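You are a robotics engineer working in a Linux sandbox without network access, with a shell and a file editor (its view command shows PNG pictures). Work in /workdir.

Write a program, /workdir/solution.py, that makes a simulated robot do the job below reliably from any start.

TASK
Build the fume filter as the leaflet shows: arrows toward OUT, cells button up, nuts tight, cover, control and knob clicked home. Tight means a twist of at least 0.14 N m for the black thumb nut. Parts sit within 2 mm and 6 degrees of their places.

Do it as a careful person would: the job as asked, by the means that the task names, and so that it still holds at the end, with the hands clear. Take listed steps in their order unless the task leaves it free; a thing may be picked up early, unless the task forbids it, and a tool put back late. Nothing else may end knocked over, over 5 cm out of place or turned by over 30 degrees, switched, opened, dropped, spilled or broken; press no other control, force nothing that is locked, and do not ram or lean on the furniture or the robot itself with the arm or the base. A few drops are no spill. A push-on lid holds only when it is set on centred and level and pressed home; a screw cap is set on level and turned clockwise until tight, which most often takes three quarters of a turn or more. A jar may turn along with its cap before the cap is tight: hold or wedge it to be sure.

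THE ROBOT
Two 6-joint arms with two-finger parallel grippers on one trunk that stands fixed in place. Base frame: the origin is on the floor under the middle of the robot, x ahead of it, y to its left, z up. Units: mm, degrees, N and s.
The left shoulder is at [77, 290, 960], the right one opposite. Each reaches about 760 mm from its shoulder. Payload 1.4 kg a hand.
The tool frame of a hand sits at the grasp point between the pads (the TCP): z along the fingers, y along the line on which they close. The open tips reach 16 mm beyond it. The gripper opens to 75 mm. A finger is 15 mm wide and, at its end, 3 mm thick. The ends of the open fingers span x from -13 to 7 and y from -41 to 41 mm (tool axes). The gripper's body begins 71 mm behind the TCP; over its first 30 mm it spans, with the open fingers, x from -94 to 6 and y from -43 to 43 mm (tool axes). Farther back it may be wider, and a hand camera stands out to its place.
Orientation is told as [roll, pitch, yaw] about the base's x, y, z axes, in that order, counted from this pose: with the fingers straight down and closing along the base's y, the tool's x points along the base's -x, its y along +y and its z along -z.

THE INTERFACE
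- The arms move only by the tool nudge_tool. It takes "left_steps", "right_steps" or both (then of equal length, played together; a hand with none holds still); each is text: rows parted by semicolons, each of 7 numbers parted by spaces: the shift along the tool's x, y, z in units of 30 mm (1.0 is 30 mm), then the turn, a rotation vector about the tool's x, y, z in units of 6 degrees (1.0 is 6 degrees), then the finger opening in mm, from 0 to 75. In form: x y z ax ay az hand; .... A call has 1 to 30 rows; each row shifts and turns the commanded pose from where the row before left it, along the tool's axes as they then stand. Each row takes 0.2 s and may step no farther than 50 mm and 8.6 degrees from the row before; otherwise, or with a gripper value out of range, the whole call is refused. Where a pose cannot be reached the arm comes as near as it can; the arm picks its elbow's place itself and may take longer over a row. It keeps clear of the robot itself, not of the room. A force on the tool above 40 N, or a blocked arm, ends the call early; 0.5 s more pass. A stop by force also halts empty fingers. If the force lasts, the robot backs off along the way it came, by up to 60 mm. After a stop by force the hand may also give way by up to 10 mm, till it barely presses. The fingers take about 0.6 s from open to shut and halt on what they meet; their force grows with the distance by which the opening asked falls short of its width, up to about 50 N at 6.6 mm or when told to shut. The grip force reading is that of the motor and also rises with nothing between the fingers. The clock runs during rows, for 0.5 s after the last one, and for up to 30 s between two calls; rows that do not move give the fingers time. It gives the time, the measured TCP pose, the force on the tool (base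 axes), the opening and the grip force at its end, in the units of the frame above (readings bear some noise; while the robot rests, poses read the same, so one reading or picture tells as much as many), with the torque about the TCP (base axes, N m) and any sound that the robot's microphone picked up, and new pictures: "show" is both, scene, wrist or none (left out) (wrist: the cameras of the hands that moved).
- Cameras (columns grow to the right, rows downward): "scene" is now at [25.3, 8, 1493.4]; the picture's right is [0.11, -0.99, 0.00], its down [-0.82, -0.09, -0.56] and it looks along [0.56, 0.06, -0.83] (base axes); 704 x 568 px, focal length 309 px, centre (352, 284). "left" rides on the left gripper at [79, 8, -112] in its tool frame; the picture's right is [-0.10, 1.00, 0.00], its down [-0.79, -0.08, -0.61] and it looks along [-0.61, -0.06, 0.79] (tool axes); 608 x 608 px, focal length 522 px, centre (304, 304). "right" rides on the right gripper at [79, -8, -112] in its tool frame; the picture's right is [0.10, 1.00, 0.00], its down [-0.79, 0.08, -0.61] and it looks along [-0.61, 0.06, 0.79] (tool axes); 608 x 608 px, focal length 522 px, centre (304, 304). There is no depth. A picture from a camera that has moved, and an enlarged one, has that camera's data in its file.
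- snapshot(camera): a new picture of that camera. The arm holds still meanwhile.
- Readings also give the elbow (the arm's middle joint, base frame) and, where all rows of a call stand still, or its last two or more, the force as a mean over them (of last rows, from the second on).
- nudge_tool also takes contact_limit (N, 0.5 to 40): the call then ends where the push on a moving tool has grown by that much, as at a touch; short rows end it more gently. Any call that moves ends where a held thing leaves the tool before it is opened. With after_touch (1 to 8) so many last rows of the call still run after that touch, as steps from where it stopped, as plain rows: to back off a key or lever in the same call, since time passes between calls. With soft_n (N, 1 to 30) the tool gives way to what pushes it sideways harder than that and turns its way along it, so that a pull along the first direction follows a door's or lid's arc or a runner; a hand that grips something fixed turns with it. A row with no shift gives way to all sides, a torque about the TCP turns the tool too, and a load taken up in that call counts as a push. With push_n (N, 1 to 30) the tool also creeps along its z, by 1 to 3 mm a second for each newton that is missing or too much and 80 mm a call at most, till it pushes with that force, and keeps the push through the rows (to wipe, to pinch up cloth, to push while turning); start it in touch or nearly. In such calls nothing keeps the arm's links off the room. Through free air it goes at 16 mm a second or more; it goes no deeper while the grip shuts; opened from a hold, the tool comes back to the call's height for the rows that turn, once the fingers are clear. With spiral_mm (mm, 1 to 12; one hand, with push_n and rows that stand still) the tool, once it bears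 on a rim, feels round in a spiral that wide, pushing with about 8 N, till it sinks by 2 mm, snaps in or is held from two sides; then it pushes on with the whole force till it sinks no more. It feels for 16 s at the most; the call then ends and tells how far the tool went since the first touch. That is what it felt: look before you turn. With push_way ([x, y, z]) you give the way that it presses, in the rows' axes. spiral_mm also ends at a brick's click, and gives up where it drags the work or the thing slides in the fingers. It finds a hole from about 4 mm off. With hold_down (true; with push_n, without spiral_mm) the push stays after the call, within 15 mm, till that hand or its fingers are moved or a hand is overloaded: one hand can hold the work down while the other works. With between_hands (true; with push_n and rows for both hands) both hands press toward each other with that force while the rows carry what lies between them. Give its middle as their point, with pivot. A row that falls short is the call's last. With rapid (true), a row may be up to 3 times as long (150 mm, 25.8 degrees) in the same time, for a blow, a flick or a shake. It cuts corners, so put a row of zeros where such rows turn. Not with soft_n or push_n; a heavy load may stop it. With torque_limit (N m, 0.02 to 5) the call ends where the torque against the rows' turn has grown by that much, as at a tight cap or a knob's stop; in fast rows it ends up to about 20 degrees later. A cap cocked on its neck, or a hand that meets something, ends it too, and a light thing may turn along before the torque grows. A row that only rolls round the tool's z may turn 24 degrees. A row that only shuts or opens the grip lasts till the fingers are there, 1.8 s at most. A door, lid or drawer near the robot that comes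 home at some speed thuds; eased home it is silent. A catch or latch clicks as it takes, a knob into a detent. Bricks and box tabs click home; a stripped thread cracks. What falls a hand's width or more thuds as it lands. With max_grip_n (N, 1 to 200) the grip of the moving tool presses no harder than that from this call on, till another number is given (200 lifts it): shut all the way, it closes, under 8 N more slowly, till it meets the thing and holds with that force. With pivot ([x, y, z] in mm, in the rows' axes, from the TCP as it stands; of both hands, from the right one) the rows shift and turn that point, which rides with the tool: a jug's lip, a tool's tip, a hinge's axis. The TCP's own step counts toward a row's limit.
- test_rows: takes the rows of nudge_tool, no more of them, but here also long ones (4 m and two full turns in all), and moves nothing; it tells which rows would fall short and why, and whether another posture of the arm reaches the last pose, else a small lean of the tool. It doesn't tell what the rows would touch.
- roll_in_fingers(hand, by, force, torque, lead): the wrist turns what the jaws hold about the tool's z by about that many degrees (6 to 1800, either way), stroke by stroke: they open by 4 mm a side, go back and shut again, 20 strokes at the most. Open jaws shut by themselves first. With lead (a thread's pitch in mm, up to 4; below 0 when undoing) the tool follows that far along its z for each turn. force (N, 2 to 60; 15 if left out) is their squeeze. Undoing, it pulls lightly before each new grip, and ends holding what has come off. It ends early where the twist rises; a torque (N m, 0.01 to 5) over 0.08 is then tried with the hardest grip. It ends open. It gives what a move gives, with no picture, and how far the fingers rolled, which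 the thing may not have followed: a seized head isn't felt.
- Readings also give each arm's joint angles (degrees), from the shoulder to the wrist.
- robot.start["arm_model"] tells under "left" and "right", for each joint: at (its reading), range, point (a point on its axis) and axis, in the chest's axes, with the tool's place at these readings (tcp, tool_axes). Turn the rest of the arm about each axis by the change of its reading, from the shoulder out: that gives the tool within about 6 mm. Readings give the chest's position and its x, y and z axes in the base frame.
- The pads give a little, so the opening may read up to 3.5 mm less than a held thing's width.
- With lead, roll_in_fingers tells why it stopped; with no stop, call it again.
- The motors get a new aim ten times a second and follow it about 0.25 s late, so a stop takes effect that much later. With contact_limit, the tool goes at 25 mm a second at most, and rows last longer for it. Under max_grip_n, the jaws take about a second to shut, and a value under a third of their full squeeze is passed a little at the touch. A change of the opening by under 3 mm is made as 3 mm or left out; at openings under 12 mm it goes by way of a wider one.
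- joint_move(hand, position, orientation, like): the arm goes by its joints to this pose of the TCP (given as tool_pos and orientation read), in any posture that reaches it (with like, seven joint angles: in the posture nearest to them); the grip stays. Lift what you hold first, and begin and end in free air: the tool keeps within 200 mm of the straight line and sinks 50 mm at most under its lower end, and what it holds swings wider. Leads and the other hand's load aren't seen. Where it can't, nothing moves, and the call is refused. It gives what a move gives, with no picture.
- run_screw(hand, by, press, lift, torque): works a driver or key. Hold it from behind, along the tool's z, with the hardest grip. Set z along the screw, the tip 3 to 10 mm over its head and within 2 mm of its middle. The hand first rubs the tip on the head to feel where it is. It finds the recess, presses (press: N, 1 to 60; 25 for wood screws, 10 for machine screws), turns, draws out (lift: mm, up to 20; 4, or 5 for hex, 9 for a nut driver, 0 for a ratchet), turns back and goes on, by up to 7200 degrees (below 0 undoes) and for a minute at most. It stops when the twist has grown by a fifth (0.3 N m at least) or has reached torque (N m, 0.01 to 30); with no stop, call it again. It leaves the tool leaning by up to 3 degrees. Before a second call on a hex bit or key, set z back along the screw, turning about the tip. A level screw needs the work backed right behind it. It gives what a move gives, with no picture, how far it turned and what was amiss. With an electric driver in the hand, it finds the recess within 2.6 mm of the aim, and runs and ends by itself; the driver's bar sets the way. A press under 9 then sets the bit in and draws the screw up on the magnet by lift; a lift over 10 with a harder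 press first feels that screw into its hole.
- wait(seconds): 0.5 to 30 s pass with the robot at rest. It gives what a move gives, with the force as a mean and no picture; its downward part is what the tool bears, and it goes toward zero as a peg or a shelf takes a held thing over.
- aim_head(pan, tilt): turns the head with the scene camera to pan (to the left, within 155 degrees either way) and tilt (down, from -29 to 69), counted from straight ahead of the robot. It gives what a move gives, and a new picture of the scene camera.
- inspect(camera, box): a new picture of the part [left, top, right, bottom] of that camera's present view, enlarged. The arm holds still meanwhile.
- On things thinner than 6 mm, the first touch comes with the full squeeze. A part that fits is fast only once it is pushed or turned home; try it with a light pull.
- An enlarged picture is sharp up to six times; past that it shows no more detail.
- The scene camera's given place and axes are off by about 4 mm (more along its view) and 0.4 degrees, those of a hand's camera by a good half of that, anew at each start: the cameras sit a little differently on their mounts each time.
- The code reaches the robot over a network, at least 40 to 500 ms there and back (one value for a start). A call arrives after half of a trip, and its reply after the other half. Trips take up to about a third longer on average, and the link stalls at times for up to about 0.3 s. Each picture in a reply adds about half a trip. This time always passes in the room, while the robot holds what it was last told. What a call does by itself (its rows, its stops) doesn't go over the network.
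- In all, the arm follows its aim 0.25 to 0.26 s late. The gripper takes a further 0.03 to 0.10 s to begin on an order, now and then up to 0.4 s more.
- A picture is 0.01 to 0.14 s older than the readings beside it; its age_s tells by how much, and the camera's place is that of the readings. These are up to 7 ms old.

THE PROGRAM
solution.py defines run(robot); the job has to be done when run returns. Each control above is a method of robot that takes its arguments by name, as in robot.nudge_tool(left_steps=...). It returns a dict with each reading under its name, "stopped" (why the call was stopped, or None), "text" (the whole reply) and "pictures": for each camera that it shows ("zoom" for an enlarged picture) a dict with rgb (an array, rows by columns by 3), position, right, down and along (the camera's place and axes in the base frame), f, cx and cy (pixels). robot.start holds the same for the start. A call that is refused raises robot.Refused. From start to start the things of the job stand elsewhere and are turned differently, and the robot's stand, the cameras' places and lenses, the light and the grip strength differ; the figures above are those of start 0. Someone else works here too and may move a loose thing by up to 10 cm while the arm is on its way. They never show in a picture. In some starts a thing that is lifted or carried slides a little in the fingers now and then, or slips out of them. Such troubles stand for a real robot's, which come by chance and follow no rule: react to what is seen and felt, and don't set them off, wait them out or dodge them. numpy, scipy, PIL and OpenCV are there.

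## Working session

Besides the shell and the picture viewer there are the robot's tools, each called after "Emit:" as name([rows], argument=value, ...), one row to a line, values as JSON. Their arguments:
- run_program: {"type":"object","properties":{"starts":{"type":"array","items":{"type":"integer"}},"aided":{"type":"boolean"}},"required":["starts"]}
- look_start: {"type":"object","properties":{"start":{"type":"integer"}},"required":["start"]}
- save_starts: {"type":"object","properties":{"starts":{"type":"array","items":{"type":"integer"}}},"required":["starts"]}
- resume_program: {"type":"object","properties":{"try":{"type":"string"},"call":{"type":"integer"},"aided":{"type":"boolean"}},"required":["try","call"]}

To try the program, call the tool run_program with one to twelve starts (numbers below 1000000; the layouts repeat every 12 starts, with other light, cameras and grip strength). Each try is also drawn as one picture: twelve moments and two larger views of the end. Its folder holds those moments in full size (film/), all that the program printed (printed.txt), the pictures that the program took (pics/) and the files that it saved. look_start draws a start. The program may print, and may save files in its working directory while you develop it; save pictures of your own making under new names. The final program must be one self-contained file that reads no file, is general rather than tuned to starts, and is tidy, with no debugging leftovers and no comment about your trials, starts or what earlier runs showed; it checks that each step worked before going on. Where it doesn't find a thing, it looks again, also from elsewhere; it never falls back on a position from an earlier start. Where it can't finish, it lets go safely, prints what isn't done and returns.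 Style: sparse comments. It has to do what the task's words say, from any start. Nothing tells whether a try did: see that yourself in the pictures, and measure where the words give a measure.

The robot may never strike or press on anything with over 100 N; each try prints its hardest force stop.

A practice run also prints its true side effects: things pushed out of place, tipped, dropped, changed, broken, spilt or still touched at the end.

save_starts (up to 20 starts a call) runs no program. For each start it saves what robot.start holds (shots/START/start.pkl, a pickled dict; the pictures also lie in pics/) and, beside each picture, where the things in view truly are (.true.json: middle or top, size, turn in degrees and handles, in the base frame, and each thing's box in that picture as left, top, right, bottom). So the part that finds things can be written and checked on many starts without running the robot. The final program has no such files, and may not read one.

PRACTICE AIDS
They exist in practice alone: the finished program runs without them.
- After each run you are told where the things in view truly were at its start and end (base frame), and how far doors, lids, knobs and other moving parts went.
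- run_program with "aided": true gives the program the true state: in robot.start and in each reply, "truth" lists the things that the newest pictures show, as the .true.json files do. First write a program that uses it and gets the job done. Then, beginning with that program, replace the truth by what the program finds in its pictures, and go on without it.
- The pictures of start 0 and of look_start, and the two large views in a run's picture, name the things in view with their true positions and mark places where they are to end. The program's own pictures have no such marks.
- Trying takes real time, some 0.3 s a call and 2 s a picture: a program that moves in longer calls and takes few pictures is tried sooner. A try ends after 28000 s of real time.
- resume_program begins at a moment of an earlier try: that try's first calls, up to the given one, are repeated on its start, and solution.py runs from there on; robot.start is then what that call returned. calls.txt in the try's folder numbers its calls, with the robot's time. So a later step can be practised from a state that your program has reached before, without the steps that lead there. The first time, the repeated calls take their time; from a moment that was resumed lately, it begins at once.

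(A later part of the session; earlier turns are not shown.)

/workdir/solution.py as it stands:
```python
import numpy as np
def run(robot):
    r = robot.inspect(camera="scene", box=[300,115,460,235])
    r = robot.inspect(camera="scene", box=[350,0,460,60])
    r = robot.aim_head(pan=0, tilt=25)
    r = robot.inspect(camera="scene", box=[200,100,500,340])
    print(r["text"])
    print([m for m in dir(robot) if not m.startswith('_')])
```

View /workdir/runs/002_start0/film.png

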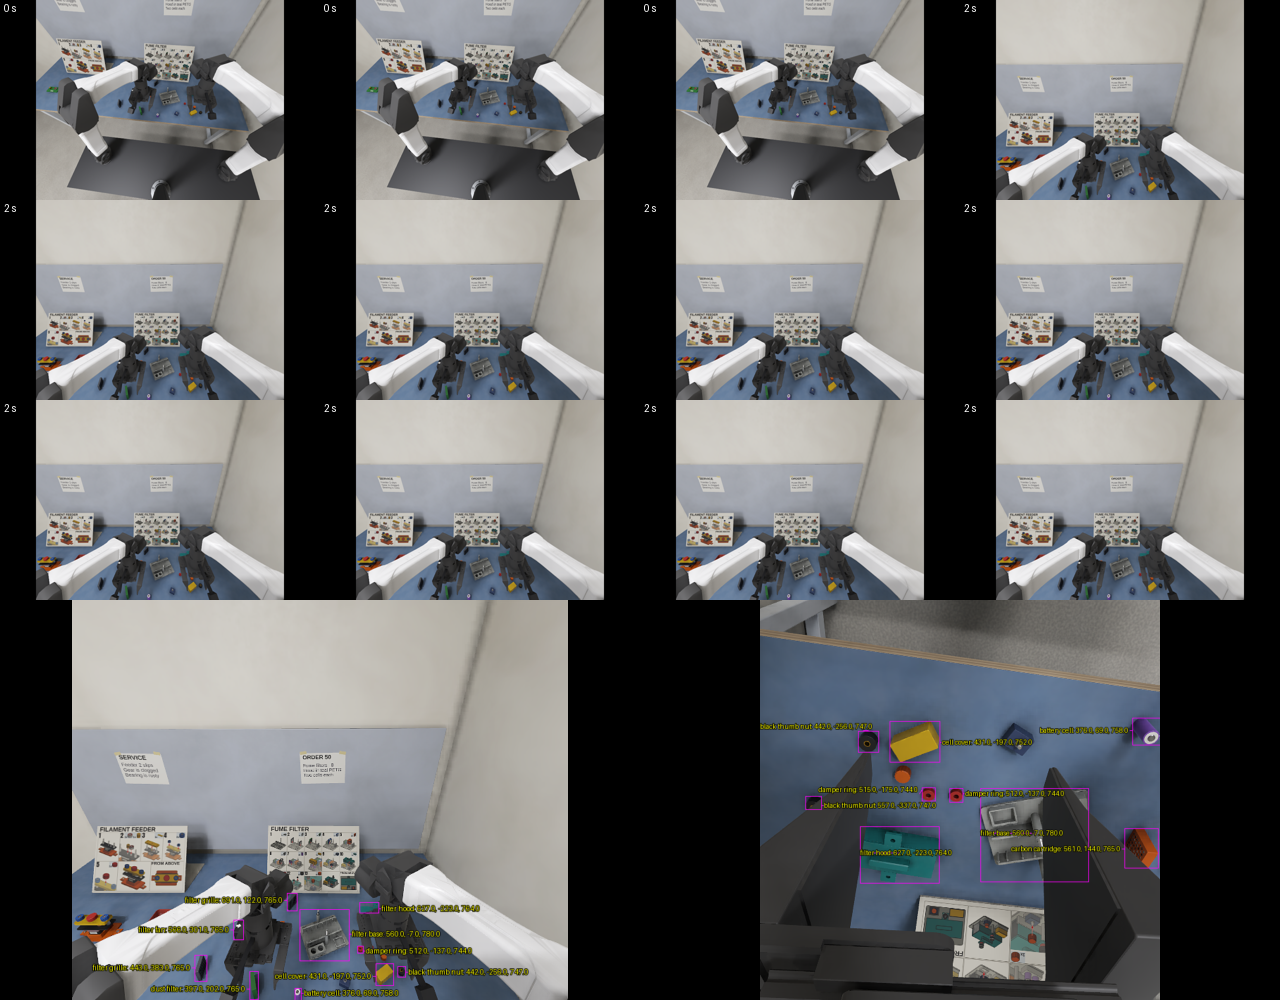

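View /workdir/runs/002_start0/pics/001_zoom.png

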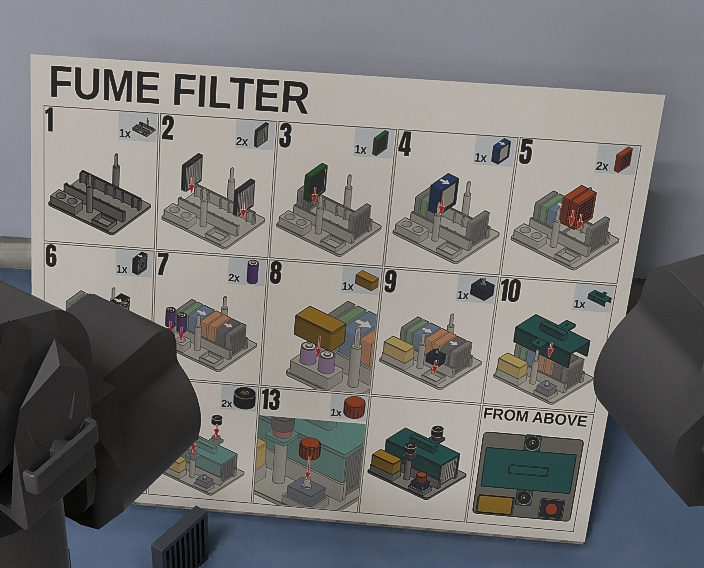

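```bash
cd /workdir; cat runs/002_start0/pics/001_zoom.json; cat runs/002_start0/printed.txt; python3 -c "
from PIL import Image
import glob
for f in sorted(glob.glob('runs/002_start0/pics/*.png')+glob.glob('runs/002_start0/film/*.png')): print(f, Image.open(f).size)"
```

```text
{"position": [25.3, 8.0, 1493.4], "right": [0.1113, -0.9938, 0.0], "down": [-0.8235, -0.0922, -0.5598], "along": [0.5563, 0.0623, -0.8286], "f": 1361.4, "cx": 228.8, "cy": 763.6, "age_s": 0.038}2.35 times; it has an f, cx and cy of its own
['Refused', 'start']
runs/002_start0/film/00_0s.png (640, 400)
runs/002_start0/film/01_0s.png (640, 400)
runs/002_start0/film/02_0s.png (640, 400)
runs/002_start0/film/03_2s.png (640, 400)
runs/002_start0/film/04_2s.png (640, 400)
runs/002_start0/film/05_2s.png (640, 400)
runs/002_start0/film/06_2s.png (640, 400)
runs/002_start0/film/07_2s.png (640, 400)
runs/002_start0/film/08_2s.png (640, 400)
runs/002_start0/film/09_2s.png (640, 400)
runs/002_start0/film/10_2s.png (640, 400)
runs/002_start0/film/11_2s.png (640, 400)
runs/002_start0/pics/000_left.png (608, 608)
runs/002_start0/pics/000_right.png (608, 608)
runs/002_start0/pics/000_scene.png (704, 568)
runs/002_start0/pics/001_zoom.png (704, 568)
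runs/002_start0/pics/002_zoom.png (704, 568)
runs/002_start0/pics/003_scene.png (704, 568)
runs/002_start0/pics/004_zoom.png (704, 568)
```

```bash
mkdir -p /workdir/dev; cd /workdir; cat > dev/lib0.py <<'EOF'
import numpy as np, pickle, json
from scipy.spatial.transform import Rotation as Rot
R0 = np.diag([-1.0, 1.0, -1.0])
def rpy(o):
    return Rot.from_euler('xyz', o, degrees=True).as_matrix() @ R0
def to_rpy(R):
    return Rot.from_matrix(R @ R0).as_euler('xyz', degrees=True)
def pose(r, h):
    return np.array(r[h + '_tool_pos'], float), rpy(r[h + '_orientation'])
def rows_to(p0, Ra, p1, Rb, grip, step=40., astep=7., nmin=1):
    rv = Rot.from_matrix(Ra.T @ Rb).as_rotvec(degrees=True)
    n = max(nmin, int(np.ceil(max(np.linalg.norm(p1 - p0) / step, np.linalg.norm(rv) / astep))))
    out = []; R = Ra
    for i in range(n):
        d = R.T @ (p1 - p0) / n
        out.append(list(d / 30) + list(rv / n / 6) + [grip])
        R = R @ Rot.from_rotvec(rv / n, degrees=True).as_matrix()
    return out
def fmt(rows):
    return '; '.join(' '.join('%.5f' % v for v in r) for r in rows)
def goto(robot, r, h, p1, o, grip=75, **kw):
    p0, Ra = pose(r, h)
    rows = rows_to(p0, Ra, np.array(p1, float), rpy(o), grip)
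    for i in range(0, len(rows), 30):
        r = robot.nudge_tool(**{h + '_steps': fmt(rows[i:i + 30])}, **kw)
    return r
def project(pic, P):
    d = np.asarray(P, float) - pic['position']
    z = d @ np.array(pic['along'])
    return np.stack([pic['cx'] + pic['f'] * (d @ np.array(pic['right'])) / z, pic['cy'] + pic['f'] * (d @ np.array(pic['down'])) / z], -1)
def zoom_at(robot, cam, pic, P, k=6):
    u, v = project(pic, P); H, W = pic['rgb'].shape[:2]
    w, h = W / k, H / k
    l = min(max(u - w / 2, 0), W - w); t = min(max(v - h / 2, 0), H - h)
    return robot.inspect(camera=cam, box=[l, t, l + w, t + h])
EOF
cat dev/lib0.py > solution.py; cat >> solution.py <<'EOF'
def run(robot):
    r = robot.start
    print(json.dumps(r.get('truth')))
    r = goto(robot, r, 'left', [300, 480, 1050], [0,0,30]); print(r['text'])
    r = goto(robot, r, 'right', [300, -480, 1050], [0,0,-30]); print(r['text'])
    r = robot.aim_head(pan=0, tilt=50); print(r['text'])
    pic = r['pictures']['scene']
    for P in ([560,-7,760],[627,-223,760],[460,-190,750],[400,-70,750],[430,230,760],[560,250,760],[600,130,760]):
        z = zoom_at(robot, 'scene', pic, P)
        print(z['text']); print(json.dumps(z.get('truth')))
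    r = robot.aim_head(pan=0, tilt=40)
    pic = r['pictures']['scene']
    for P in ([800,60,900],[800,-110,900],[770,60,800],[770,-110,800]):
        z = zoom_at(robot, 'scene', pic, P)
EOF
```

```text
(no output)
```

Emit:
run_program(starts=[0], aided=true)

```text
start 0: the program ran to its end; ended at 8 s after 15 calls; force stops 0; side effects: none; picture: runs/003_start0/film.png
truly, at the start (base frame, mm): filter base middle [560.0, -7.0, 780.0], turned -68.0 degrees; filter grille middle [443.0, 383.0, 765.0], turned -81.0 degrees; dust filter middle [397.0, 202.0, 765.0], turned -67.0 degrees; pleated filter middle [569.0, 238.0, 765.0], turned -84.0 degrees; carbon cartridge middle [483.0, 264.0, 765.0], turned -98.0 degrees; carbon cartridge middle [561.0, 144.0, 765.0], turned -89.0 degrees; filter fan middle [566.0, 301.0, 765.0], turned -94.0 degrees; filter grille middle [691.0, 122.0, 765.0], turned -123.0 degrees; filter hood middle [627.0, -223.0, 764.0], turned -95.0 degrees; damper ring middle [512.0, -137.0, 744.0], turned -92.0 degrees; battery cell middle [508.0, 199.0, 758.0], turned -125.0 degrees; damper ring middle [515.0, -175.0, 744.0], turned -91.0 degrees; battery cell middle [376.0, 69.0, 758.0], turned -62.0 degrees; black thumb nut middle [442.0, -256.0, 747.0], turned -81.0 degrees; black thumb nut middle [557.0, -337.0, 747.0], turned -113.0 degrees; cell cover middle [431.0, -197.0, 752.0], turned -59.0 degrees
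truly, at the end (base frame, mm): filter base middle [560.0, -7.0, 780.0], turned -68.0 degrees; filter grille middle [443.0, 383.0, 765.0], turned -81.0 degrees; dust filter middle [397.0, 202.0, 765.0], turned -67.0 degrees; pleated filter middle [569.0, 238.0, 765.0], turned -84.0 degrees; carbon cartridge middle [483.0, 264.0, 765.0], turned -98.0 degrees; carbon cartridge middle [561.0, 144.0, 765.0], turned -89.0 degrees; filter fan middle [566.0, 301.0, 765.0], turned -94.0 degrees; filter grille middle [691.0, 122.0, 765.0], turned -123.0 degrees; filter hood middle [627.0, -223.0, 764.0], turned -95.0 degrees; damper ring middle [512.0, -137.0, 744.0], turned -92.0 degrees; battery cell middle [508.0, 199.0, 758.0], turned -125.0 degrees; damper ring middle [515.0, -175.0, 744.0], turned -91.0 degrees; battery cell middle [376.0, 69.0, 758.0], turned -62.0 degrees; black thumb nut middle [442.0, -256.0, 747.0], turned -81.0 degrees; black thumb nut middle [557.0, -337.0, 747.0], turned -113.0 degrees; cell cover middle [431.0, -197.0, 752.0], turned -59.0 degrees
_z": [740.0, 753.0]}, {"name": "cell cover", "centre": [431.0, -197.0, 752.0], "size": [53.0, 27.0, 24.0], "yaw": -59.0, "tilt": 0, "foot_top_z": [740.0, 764.0]}]
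6.00 times; it has an f, cx and cy of its own
[{"name": "filter base", "centre": [560.0, -7.0, 780.0], "size": [150.0, 126.0, 80.0], "yaw": -68.0, "tilt": 0, "foot_top_z": [740.0, 820.0]}, {"name": "filter grille", "centre": [443.0, 383.0, 765.0], "size": [10.0, 50.0, 50.0], "yaw": -81.0, "tilt": 0, "foot_top_z": [740.0, 790.0]}, {"name": "dust filter", "centre": [397.0, 202.0, 765.0], "size": [12.0, 50.0, 50.0], "yaw": -67.0, "tilt": 0, "foot_top_z": [740.0, 790.0]}, {"name": "pleated filter", "centre": [569.0, 238.0, 765.0], "size": [24.0, 50.0, 50.0], "yaw": -84.0, "tilt": 0, "foot_top_z": [740.0, 790.0]}, {"name": "carbon cartridge", "centre": [483.0, 264.0, 765.0], "size": [15.0, 50.0, 50.0], "yaw": -98.0, "tilt": 0, "foot_top_z": [740.0, 790.0]}, {"name": "carbon cartridge", "centre": [561.0, 144.0, 765.0], "size": [15.0, 50.0, 50.0], "yaw": -89.0, "tilt": 0, "foot_top_z": [740.0, 790.0]}, {"name": "filter fan", "centre": [566.0, 301.0, 765.0], "size": [20.0, 50.0, 50.0], "yaw": -94.0, "tilt": 0, "foot_top_z": [740.0, 790.0]}, {"name": "filter grille", "centre": [691.0, 122.0, 765.0], "size": [10.0, 50.0, 50.0], "yaw": -123.0, "tilt": 0, "foot_top_z": [740.0, 790.0]}, {"name": "filter hood", "centre": [627.0, -223.0, 764.0], "size": [136.0, 108.0, 47.0], "yaw": -95.0, "tilt": 0, "foot_top_z": [740.0, 787.0]}, {"name": "damper ring", "centre": [512.0, -137.0, 744.0], "size": [18.0, 18.0, 8.0], "yaw": -92.0, "tilt": 0, "foot_top_z": [740.0, 748.0]}, {"name": "battery cell", "centre": [508.0, 199.0, 758.0], "size": [18.0, 18.0, 35.0], "yaw": -125.0, "tilt": 0, "foot_top_z": [740.0, 775.0]}, {"name": "damper ring", "centre": [515.0, -175.0, 744.0], "size": [18.0, 18.0, 8.0], "yaw": -91.0, "tilt": 0, "foot_top_z": [740.0, 748.0]}, {"name": "battery cell", "centre": [376.0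, 69.0, 758.0], "size": [18.0, 18.0, 35.0], "yaw": -62.0, "tilt": 0, "foot_top_z": [740.0, 775.0]}, {"name": "black thumb nut", "centre": [442.0, -256.0, 747.0], "size": [22.0, 22.0, 13.0], "yaw": -81.0, "tilt": 0, "foot_top_z": [740.0, 753.0]}, {"name": "black thumb nut", "centre": [557.0, -337.0, 747.0], "size": [22.0, 22.0, 13.0], "yaw": -113.0, "tilt": 0, "foot_top_z": [740.0, 753.0]}, {"name": "cell cover", "centre": [431.0, -197.0, 752.0], "size": [53.0, 27.0, 24.0], "yaw": -59.0, "tilt": 0, "foot_top_z": [740.0, 764.0]}]
```

```bash
cd /workdir; ls runs/003_start0/pics; cut -c1-300 runs/003_start0/printed.txt | head -70
```

```text
000_left.json
000_left.png
000_right.json
000_right.png
000_scene.json
000_scene.png
003_scene.json
003_scene.png
004_zoom.json
004_zoom.png
005_zoom.json
005_zoom.png
006_zoom.json
006_zoom.png
007_zoom.json
007_zoom.png
008_zoom.json
008_zoom.png
009_zoom.json
009_zoom.png
010_zoom.json
010_zoom.png
011_scene.json
011_scene.png
012_zoom.json
012_zoom.png
013_zoom.json
013_zoom.png
014_zoom.json
014_zoom.png
015_zoom.json
015_zoom.png
[{"name": "filter base", "centre": [560.0, -7.0, 780.0], "size": [150.0, 126.0, 80.0], "yaw": -68.0, "tilt": 0, "foot_top_z": [740.0, 820.0]}, {"name": "filter grille", "centre": [443.0, 383.0, 765.0], "size": [10.0, 50.0, 50.0], "yaw": -81.0, "tilt": 0, "foot_top_z": [740.0, 790.0]}, {"name": "dust
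time_s: 2.2
left_tool_pos: [299.1, 406.2, 1031.2]
left_orientation: [0.8, -0.9, 24.0]
left_wrist_force: [-4.1, -1.3, -3.2]
left_ft_torque: [0.04, -0.04, 0.04]
left_opening: 75.0
left_gripper_force: 0.0
left_joint angles: [-23.5, 7.6, 0.0, 84.6, 86.9, 90.8, 0.5]
left_elbow: [110.0, 322.0, 1222.1]
left hand out of reach, approached as far as the arm can: row 8 (row 8: joint 4 at its end (1 is at the shoulder); short by 35.0 mm and 3.0 degrees)
right_tool_pos: [297.6, -148.6, 1019.5]
right_orientation: [0.6, 0.1, 0.5]
right_wrist_force: [1.2, -1.0, -0.1]
right_ft_torque: [0.0, 0.01, 0.02]
right_opening: 75.0
right_gripper_force: 0.0
right_joint angles: [28.0, 11.0, 0.0, 83.5, 85.3, 89.4, 27.5]
right_elbow: [121.9, -267.0, 1219.0]
left joints allow a turn about the tool's z of: [120.0, -120.0]
chest position: [0.1, 0.2, 960.0]
chest axes: [[1.0, 0.0, 0.0], [0.0, 1.0, 0.0], [0.0, 0.0, 1.0]]
head pan, tilt: [6.4, 56.0]
time_s: 4.0
left_tool_pos: [298.6, 406.1, 1031.9]
left_orientation: [0.7, -0.7, 23.8]
left_wrist_force: [-4.5, -1.3, -2.2]
left_ft_torque: [0.05, -0.04, 0.06]
left_opening: 75.0
left_gripper_force: 0.0
left_joint angles: [-23.5, 7.6, 0.0, 84.5, 87.2, 90.8, 0.2]
left_elbow: [110.0, 322.0, 1222.1]
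right_tool_pos: [301.3, -331.7, 1030.2]
right_orientation: [-0.1, 0.2, -17.1]
right_wrist_force: [1.2, 0.3, 0.0]
right_ft_torque: [-0.03, -0.02, -0.05]
right_opening: 75.0
right_gripper_force: 0.1
right_joint angles: [-9.0, 4.3, 0.0, 88.7, 87.2, 90.0, 8.2]
right_elbow: [98.9, -306.2, 1222.8]
right hand out of reach, approached as far as the arm can: row 6 (row 6: joint 4 at its end (1 is at the shoulder); short by 37.0 mm and 3.0 degrees)
right joints allow a turn about the tool's z of: [100.0, -120.0]
chest position: [0.1, 0.2, 960.0]
chest axes: [[1.0, 0.0, 0.0], [0.0, 1.0, 0.0], [0.0, 0.0, 1.0]]
head pan, tilt: [6.4, 56.0]
time_s: 5.2
left_tool_pos: [298.7, 406.2, 1031.9]
left_orientation: [0.7, -0.7, 23.8]
left_wrist_force: [-3.4, -2.2, -2.5]
left_ft_torque: [0.09, -0.05, 0.05]
left_opening: 75.0
left_gripper_force: 0.0
left_joint angles: [-23.5, 7.6, 0.0, 84.4, 87.2, 90.7, 0.2]
left_elbow: [110.0, 322.0, 1222.1]
right_tool_pos: [301.3, -331.8, 1030.2]
right_orientation: [-0.1, 0.2, -16.9]
right_wrist_force: [1.0, 1.0, -0.6]
right_ft_torque: [-0.03, -0.03, 0.0]
right_opening: 75.0
right_gripper_force: 0.0
right_joint angles: [-9.0, 4.3, 0.0, 88.7, 87.2, 90.0, 7.9]
right_elbow: [98.9, -306.2, 1222.8]
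chest position: [0.1, 0.2, 960.0]
chest axes: [[1.0, 0.0, 0.0], [0.0, 1.0, 0.0], [0.0, 0.0, 1.0]]
head pan, tilt: [0.1, 50.1]
6.00 times; it has an f, cx and cy of its own
[{"name": "filter base", "centre": [560.0, -7.0, 780.0], "size": [150.0, 126.0, 80.0], "yaw": -68.0, "tilt": 0, "foot_top_z": [740.0, 820.0]}, {"name": "filter grille", "centre": [443.0, 383.0, 765.0], "size": [10.0, 50.0, 50.0], "yaw": -81.0, "tilt": 0, "foot_top_z": [740.0, 790.0]}, {"name": "dust
6.00 times; it has an f, cx and cy of its own
[{"name": "filter base", "centre": [560.0, -7.0, 780.0], "size": [150.0, 126.0, 80.0], "yaw": -68.0, "tilt": 0, "foot_top_z": [740.0, 820.0]}, {"name": "filter grille", "centre": [443.0, 383.0, 765.0], "size": [10.0, 50.0, 50.0], "yaw": -81.0, "tilt": 0, "foot_top_z": [740.0, 790.0]}, {"name": "dust
6.00 times; it has an f, cx and cy of its own
```

View /workdir/runs/003_start0/pics/001_scene.png

```text
The path /workdir/runs/003_start0/pics/001_scene.png does not exist. Please provide a valid path.
```

View /workdir/runs/003_start0/pics/002_zoom.png

```text
The path /workdir/runs/003_start0/pics/002_zoom.png does not exist. Please provide a valid path.
```

View /workdir/runs/003_start0/pics/003_scene.png

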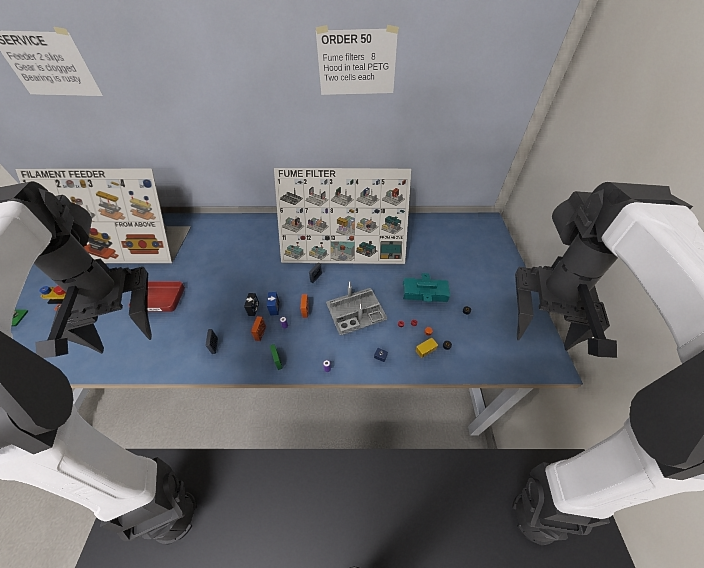

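View /workdir/runs/003_start0/pics/004_zoom.png

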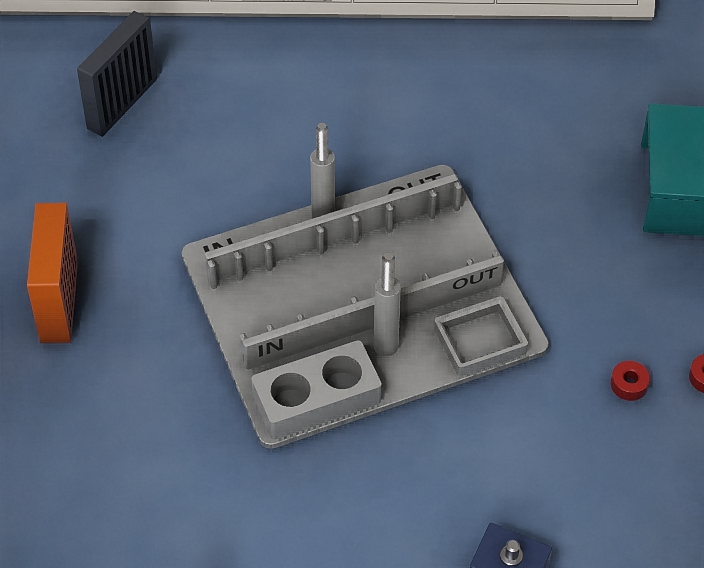

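View /workdir/runs/003_start0/pics/005_zoom.png

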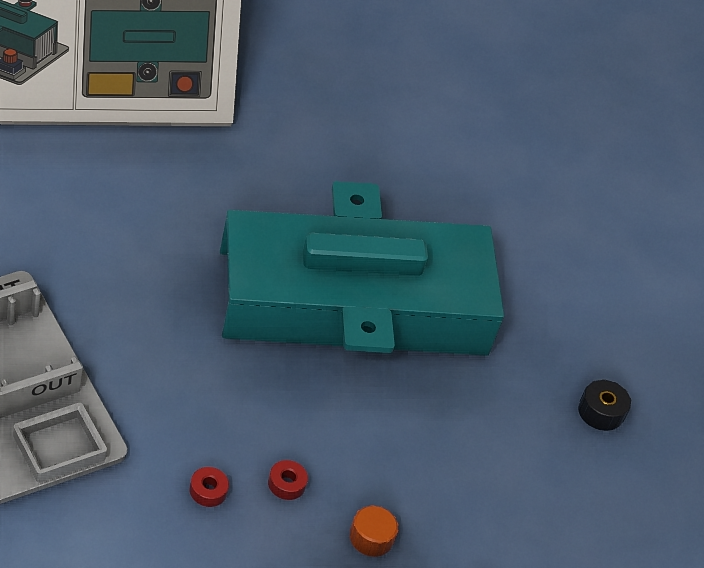

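View /workdir/runs/003_start0/pics/009_zoom.png

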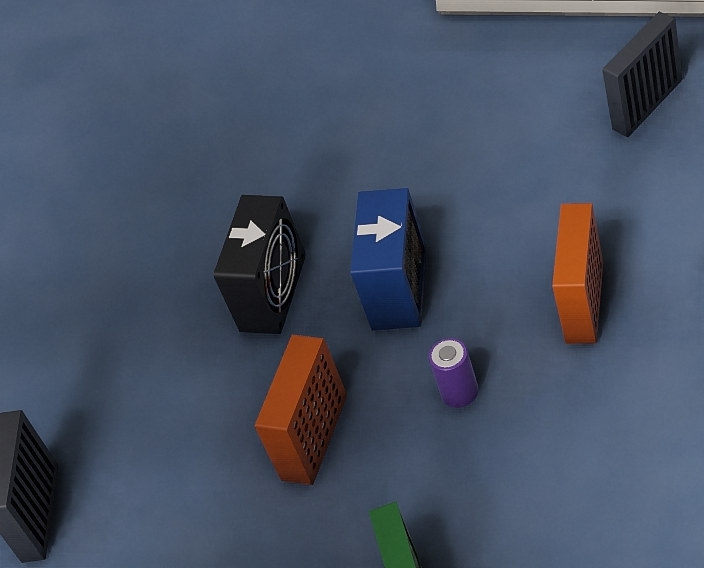

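View /workdir/runs/003_start0/pics/006_zoom.png

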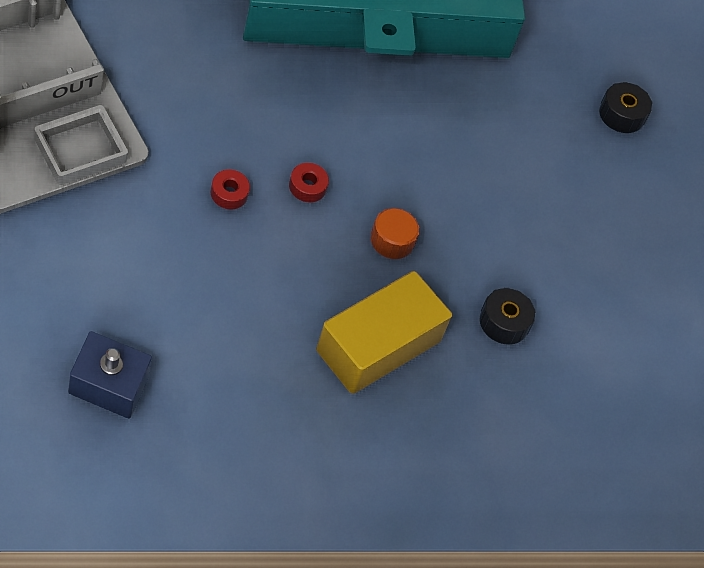

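View /workdir/runs/003_start0/pics/012_zoom.png

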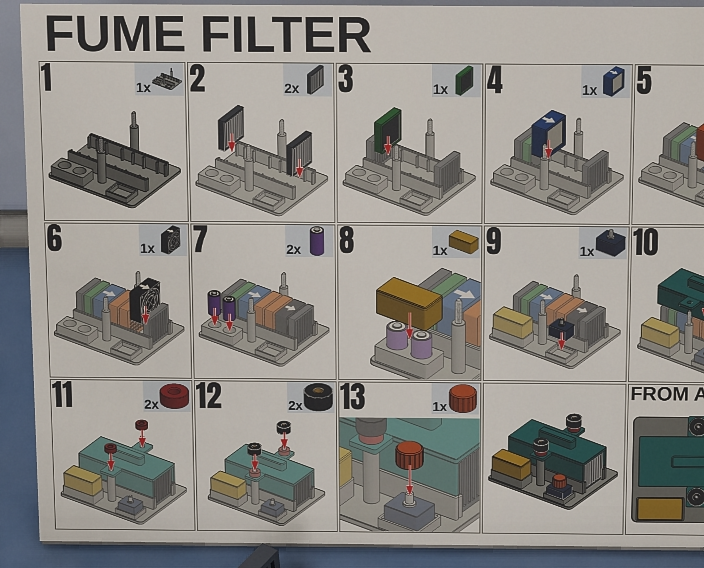

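View /workdir/runs/003_start0/pics/014_zoom.png

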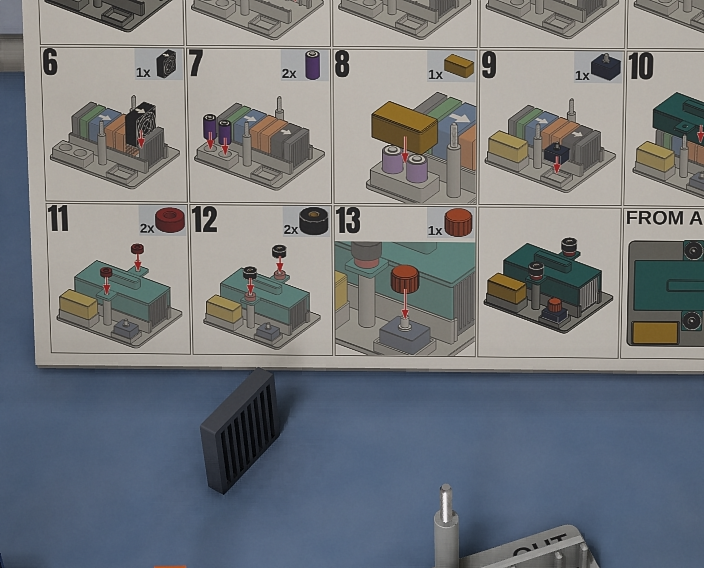

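View /workdir/runs/003_start0/pics/015_zoom.png

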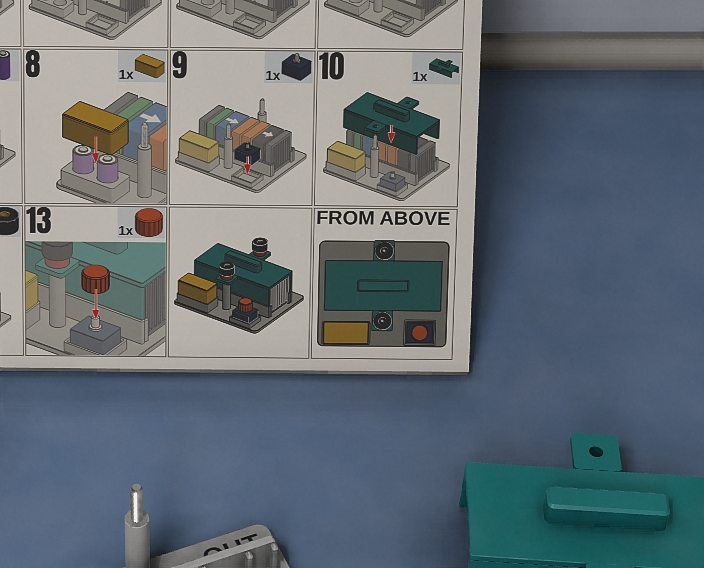

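```bash
cd /workdir; cat dev/lib0.py > solution.py; cat >> solution.py <<'EOF'
def run(robot):
    r = robot.start
    T=[r.get('truth')]
    r = goto(robot, r, 'left', [300, 480, 980], [0,0,30])
    r = goto(robot, r, 'right', [300, -480, 980], [0,0,-30])
    r = robot.aim_head(pan=0, tilt=52)
    T.append(r.get('truth'))
    pic = r['pictures']['scene']
    b = [t for t in r['truth'] if t['name']=='filter base'][0]['centre']
    z = zoom_at(robot, 'scene', pic, b, 6); T.append(z.get('truth'))
    z = zoom_at(robot, 'scene', pic, [540,270,760], 3); T.append(z.get('truth'))
    z = zoom_at(robot, 'scene', pic, [540,-220,760], 3); T.append(z.get('truth'))
    z = zoom_at(robot, 'scene', pic, [b[0]+250,b[1],840], 4); T.append(z.get('truth'))
    json.dump(T, open('truth.json','w'))
EOF
```

```text
(no output)
```

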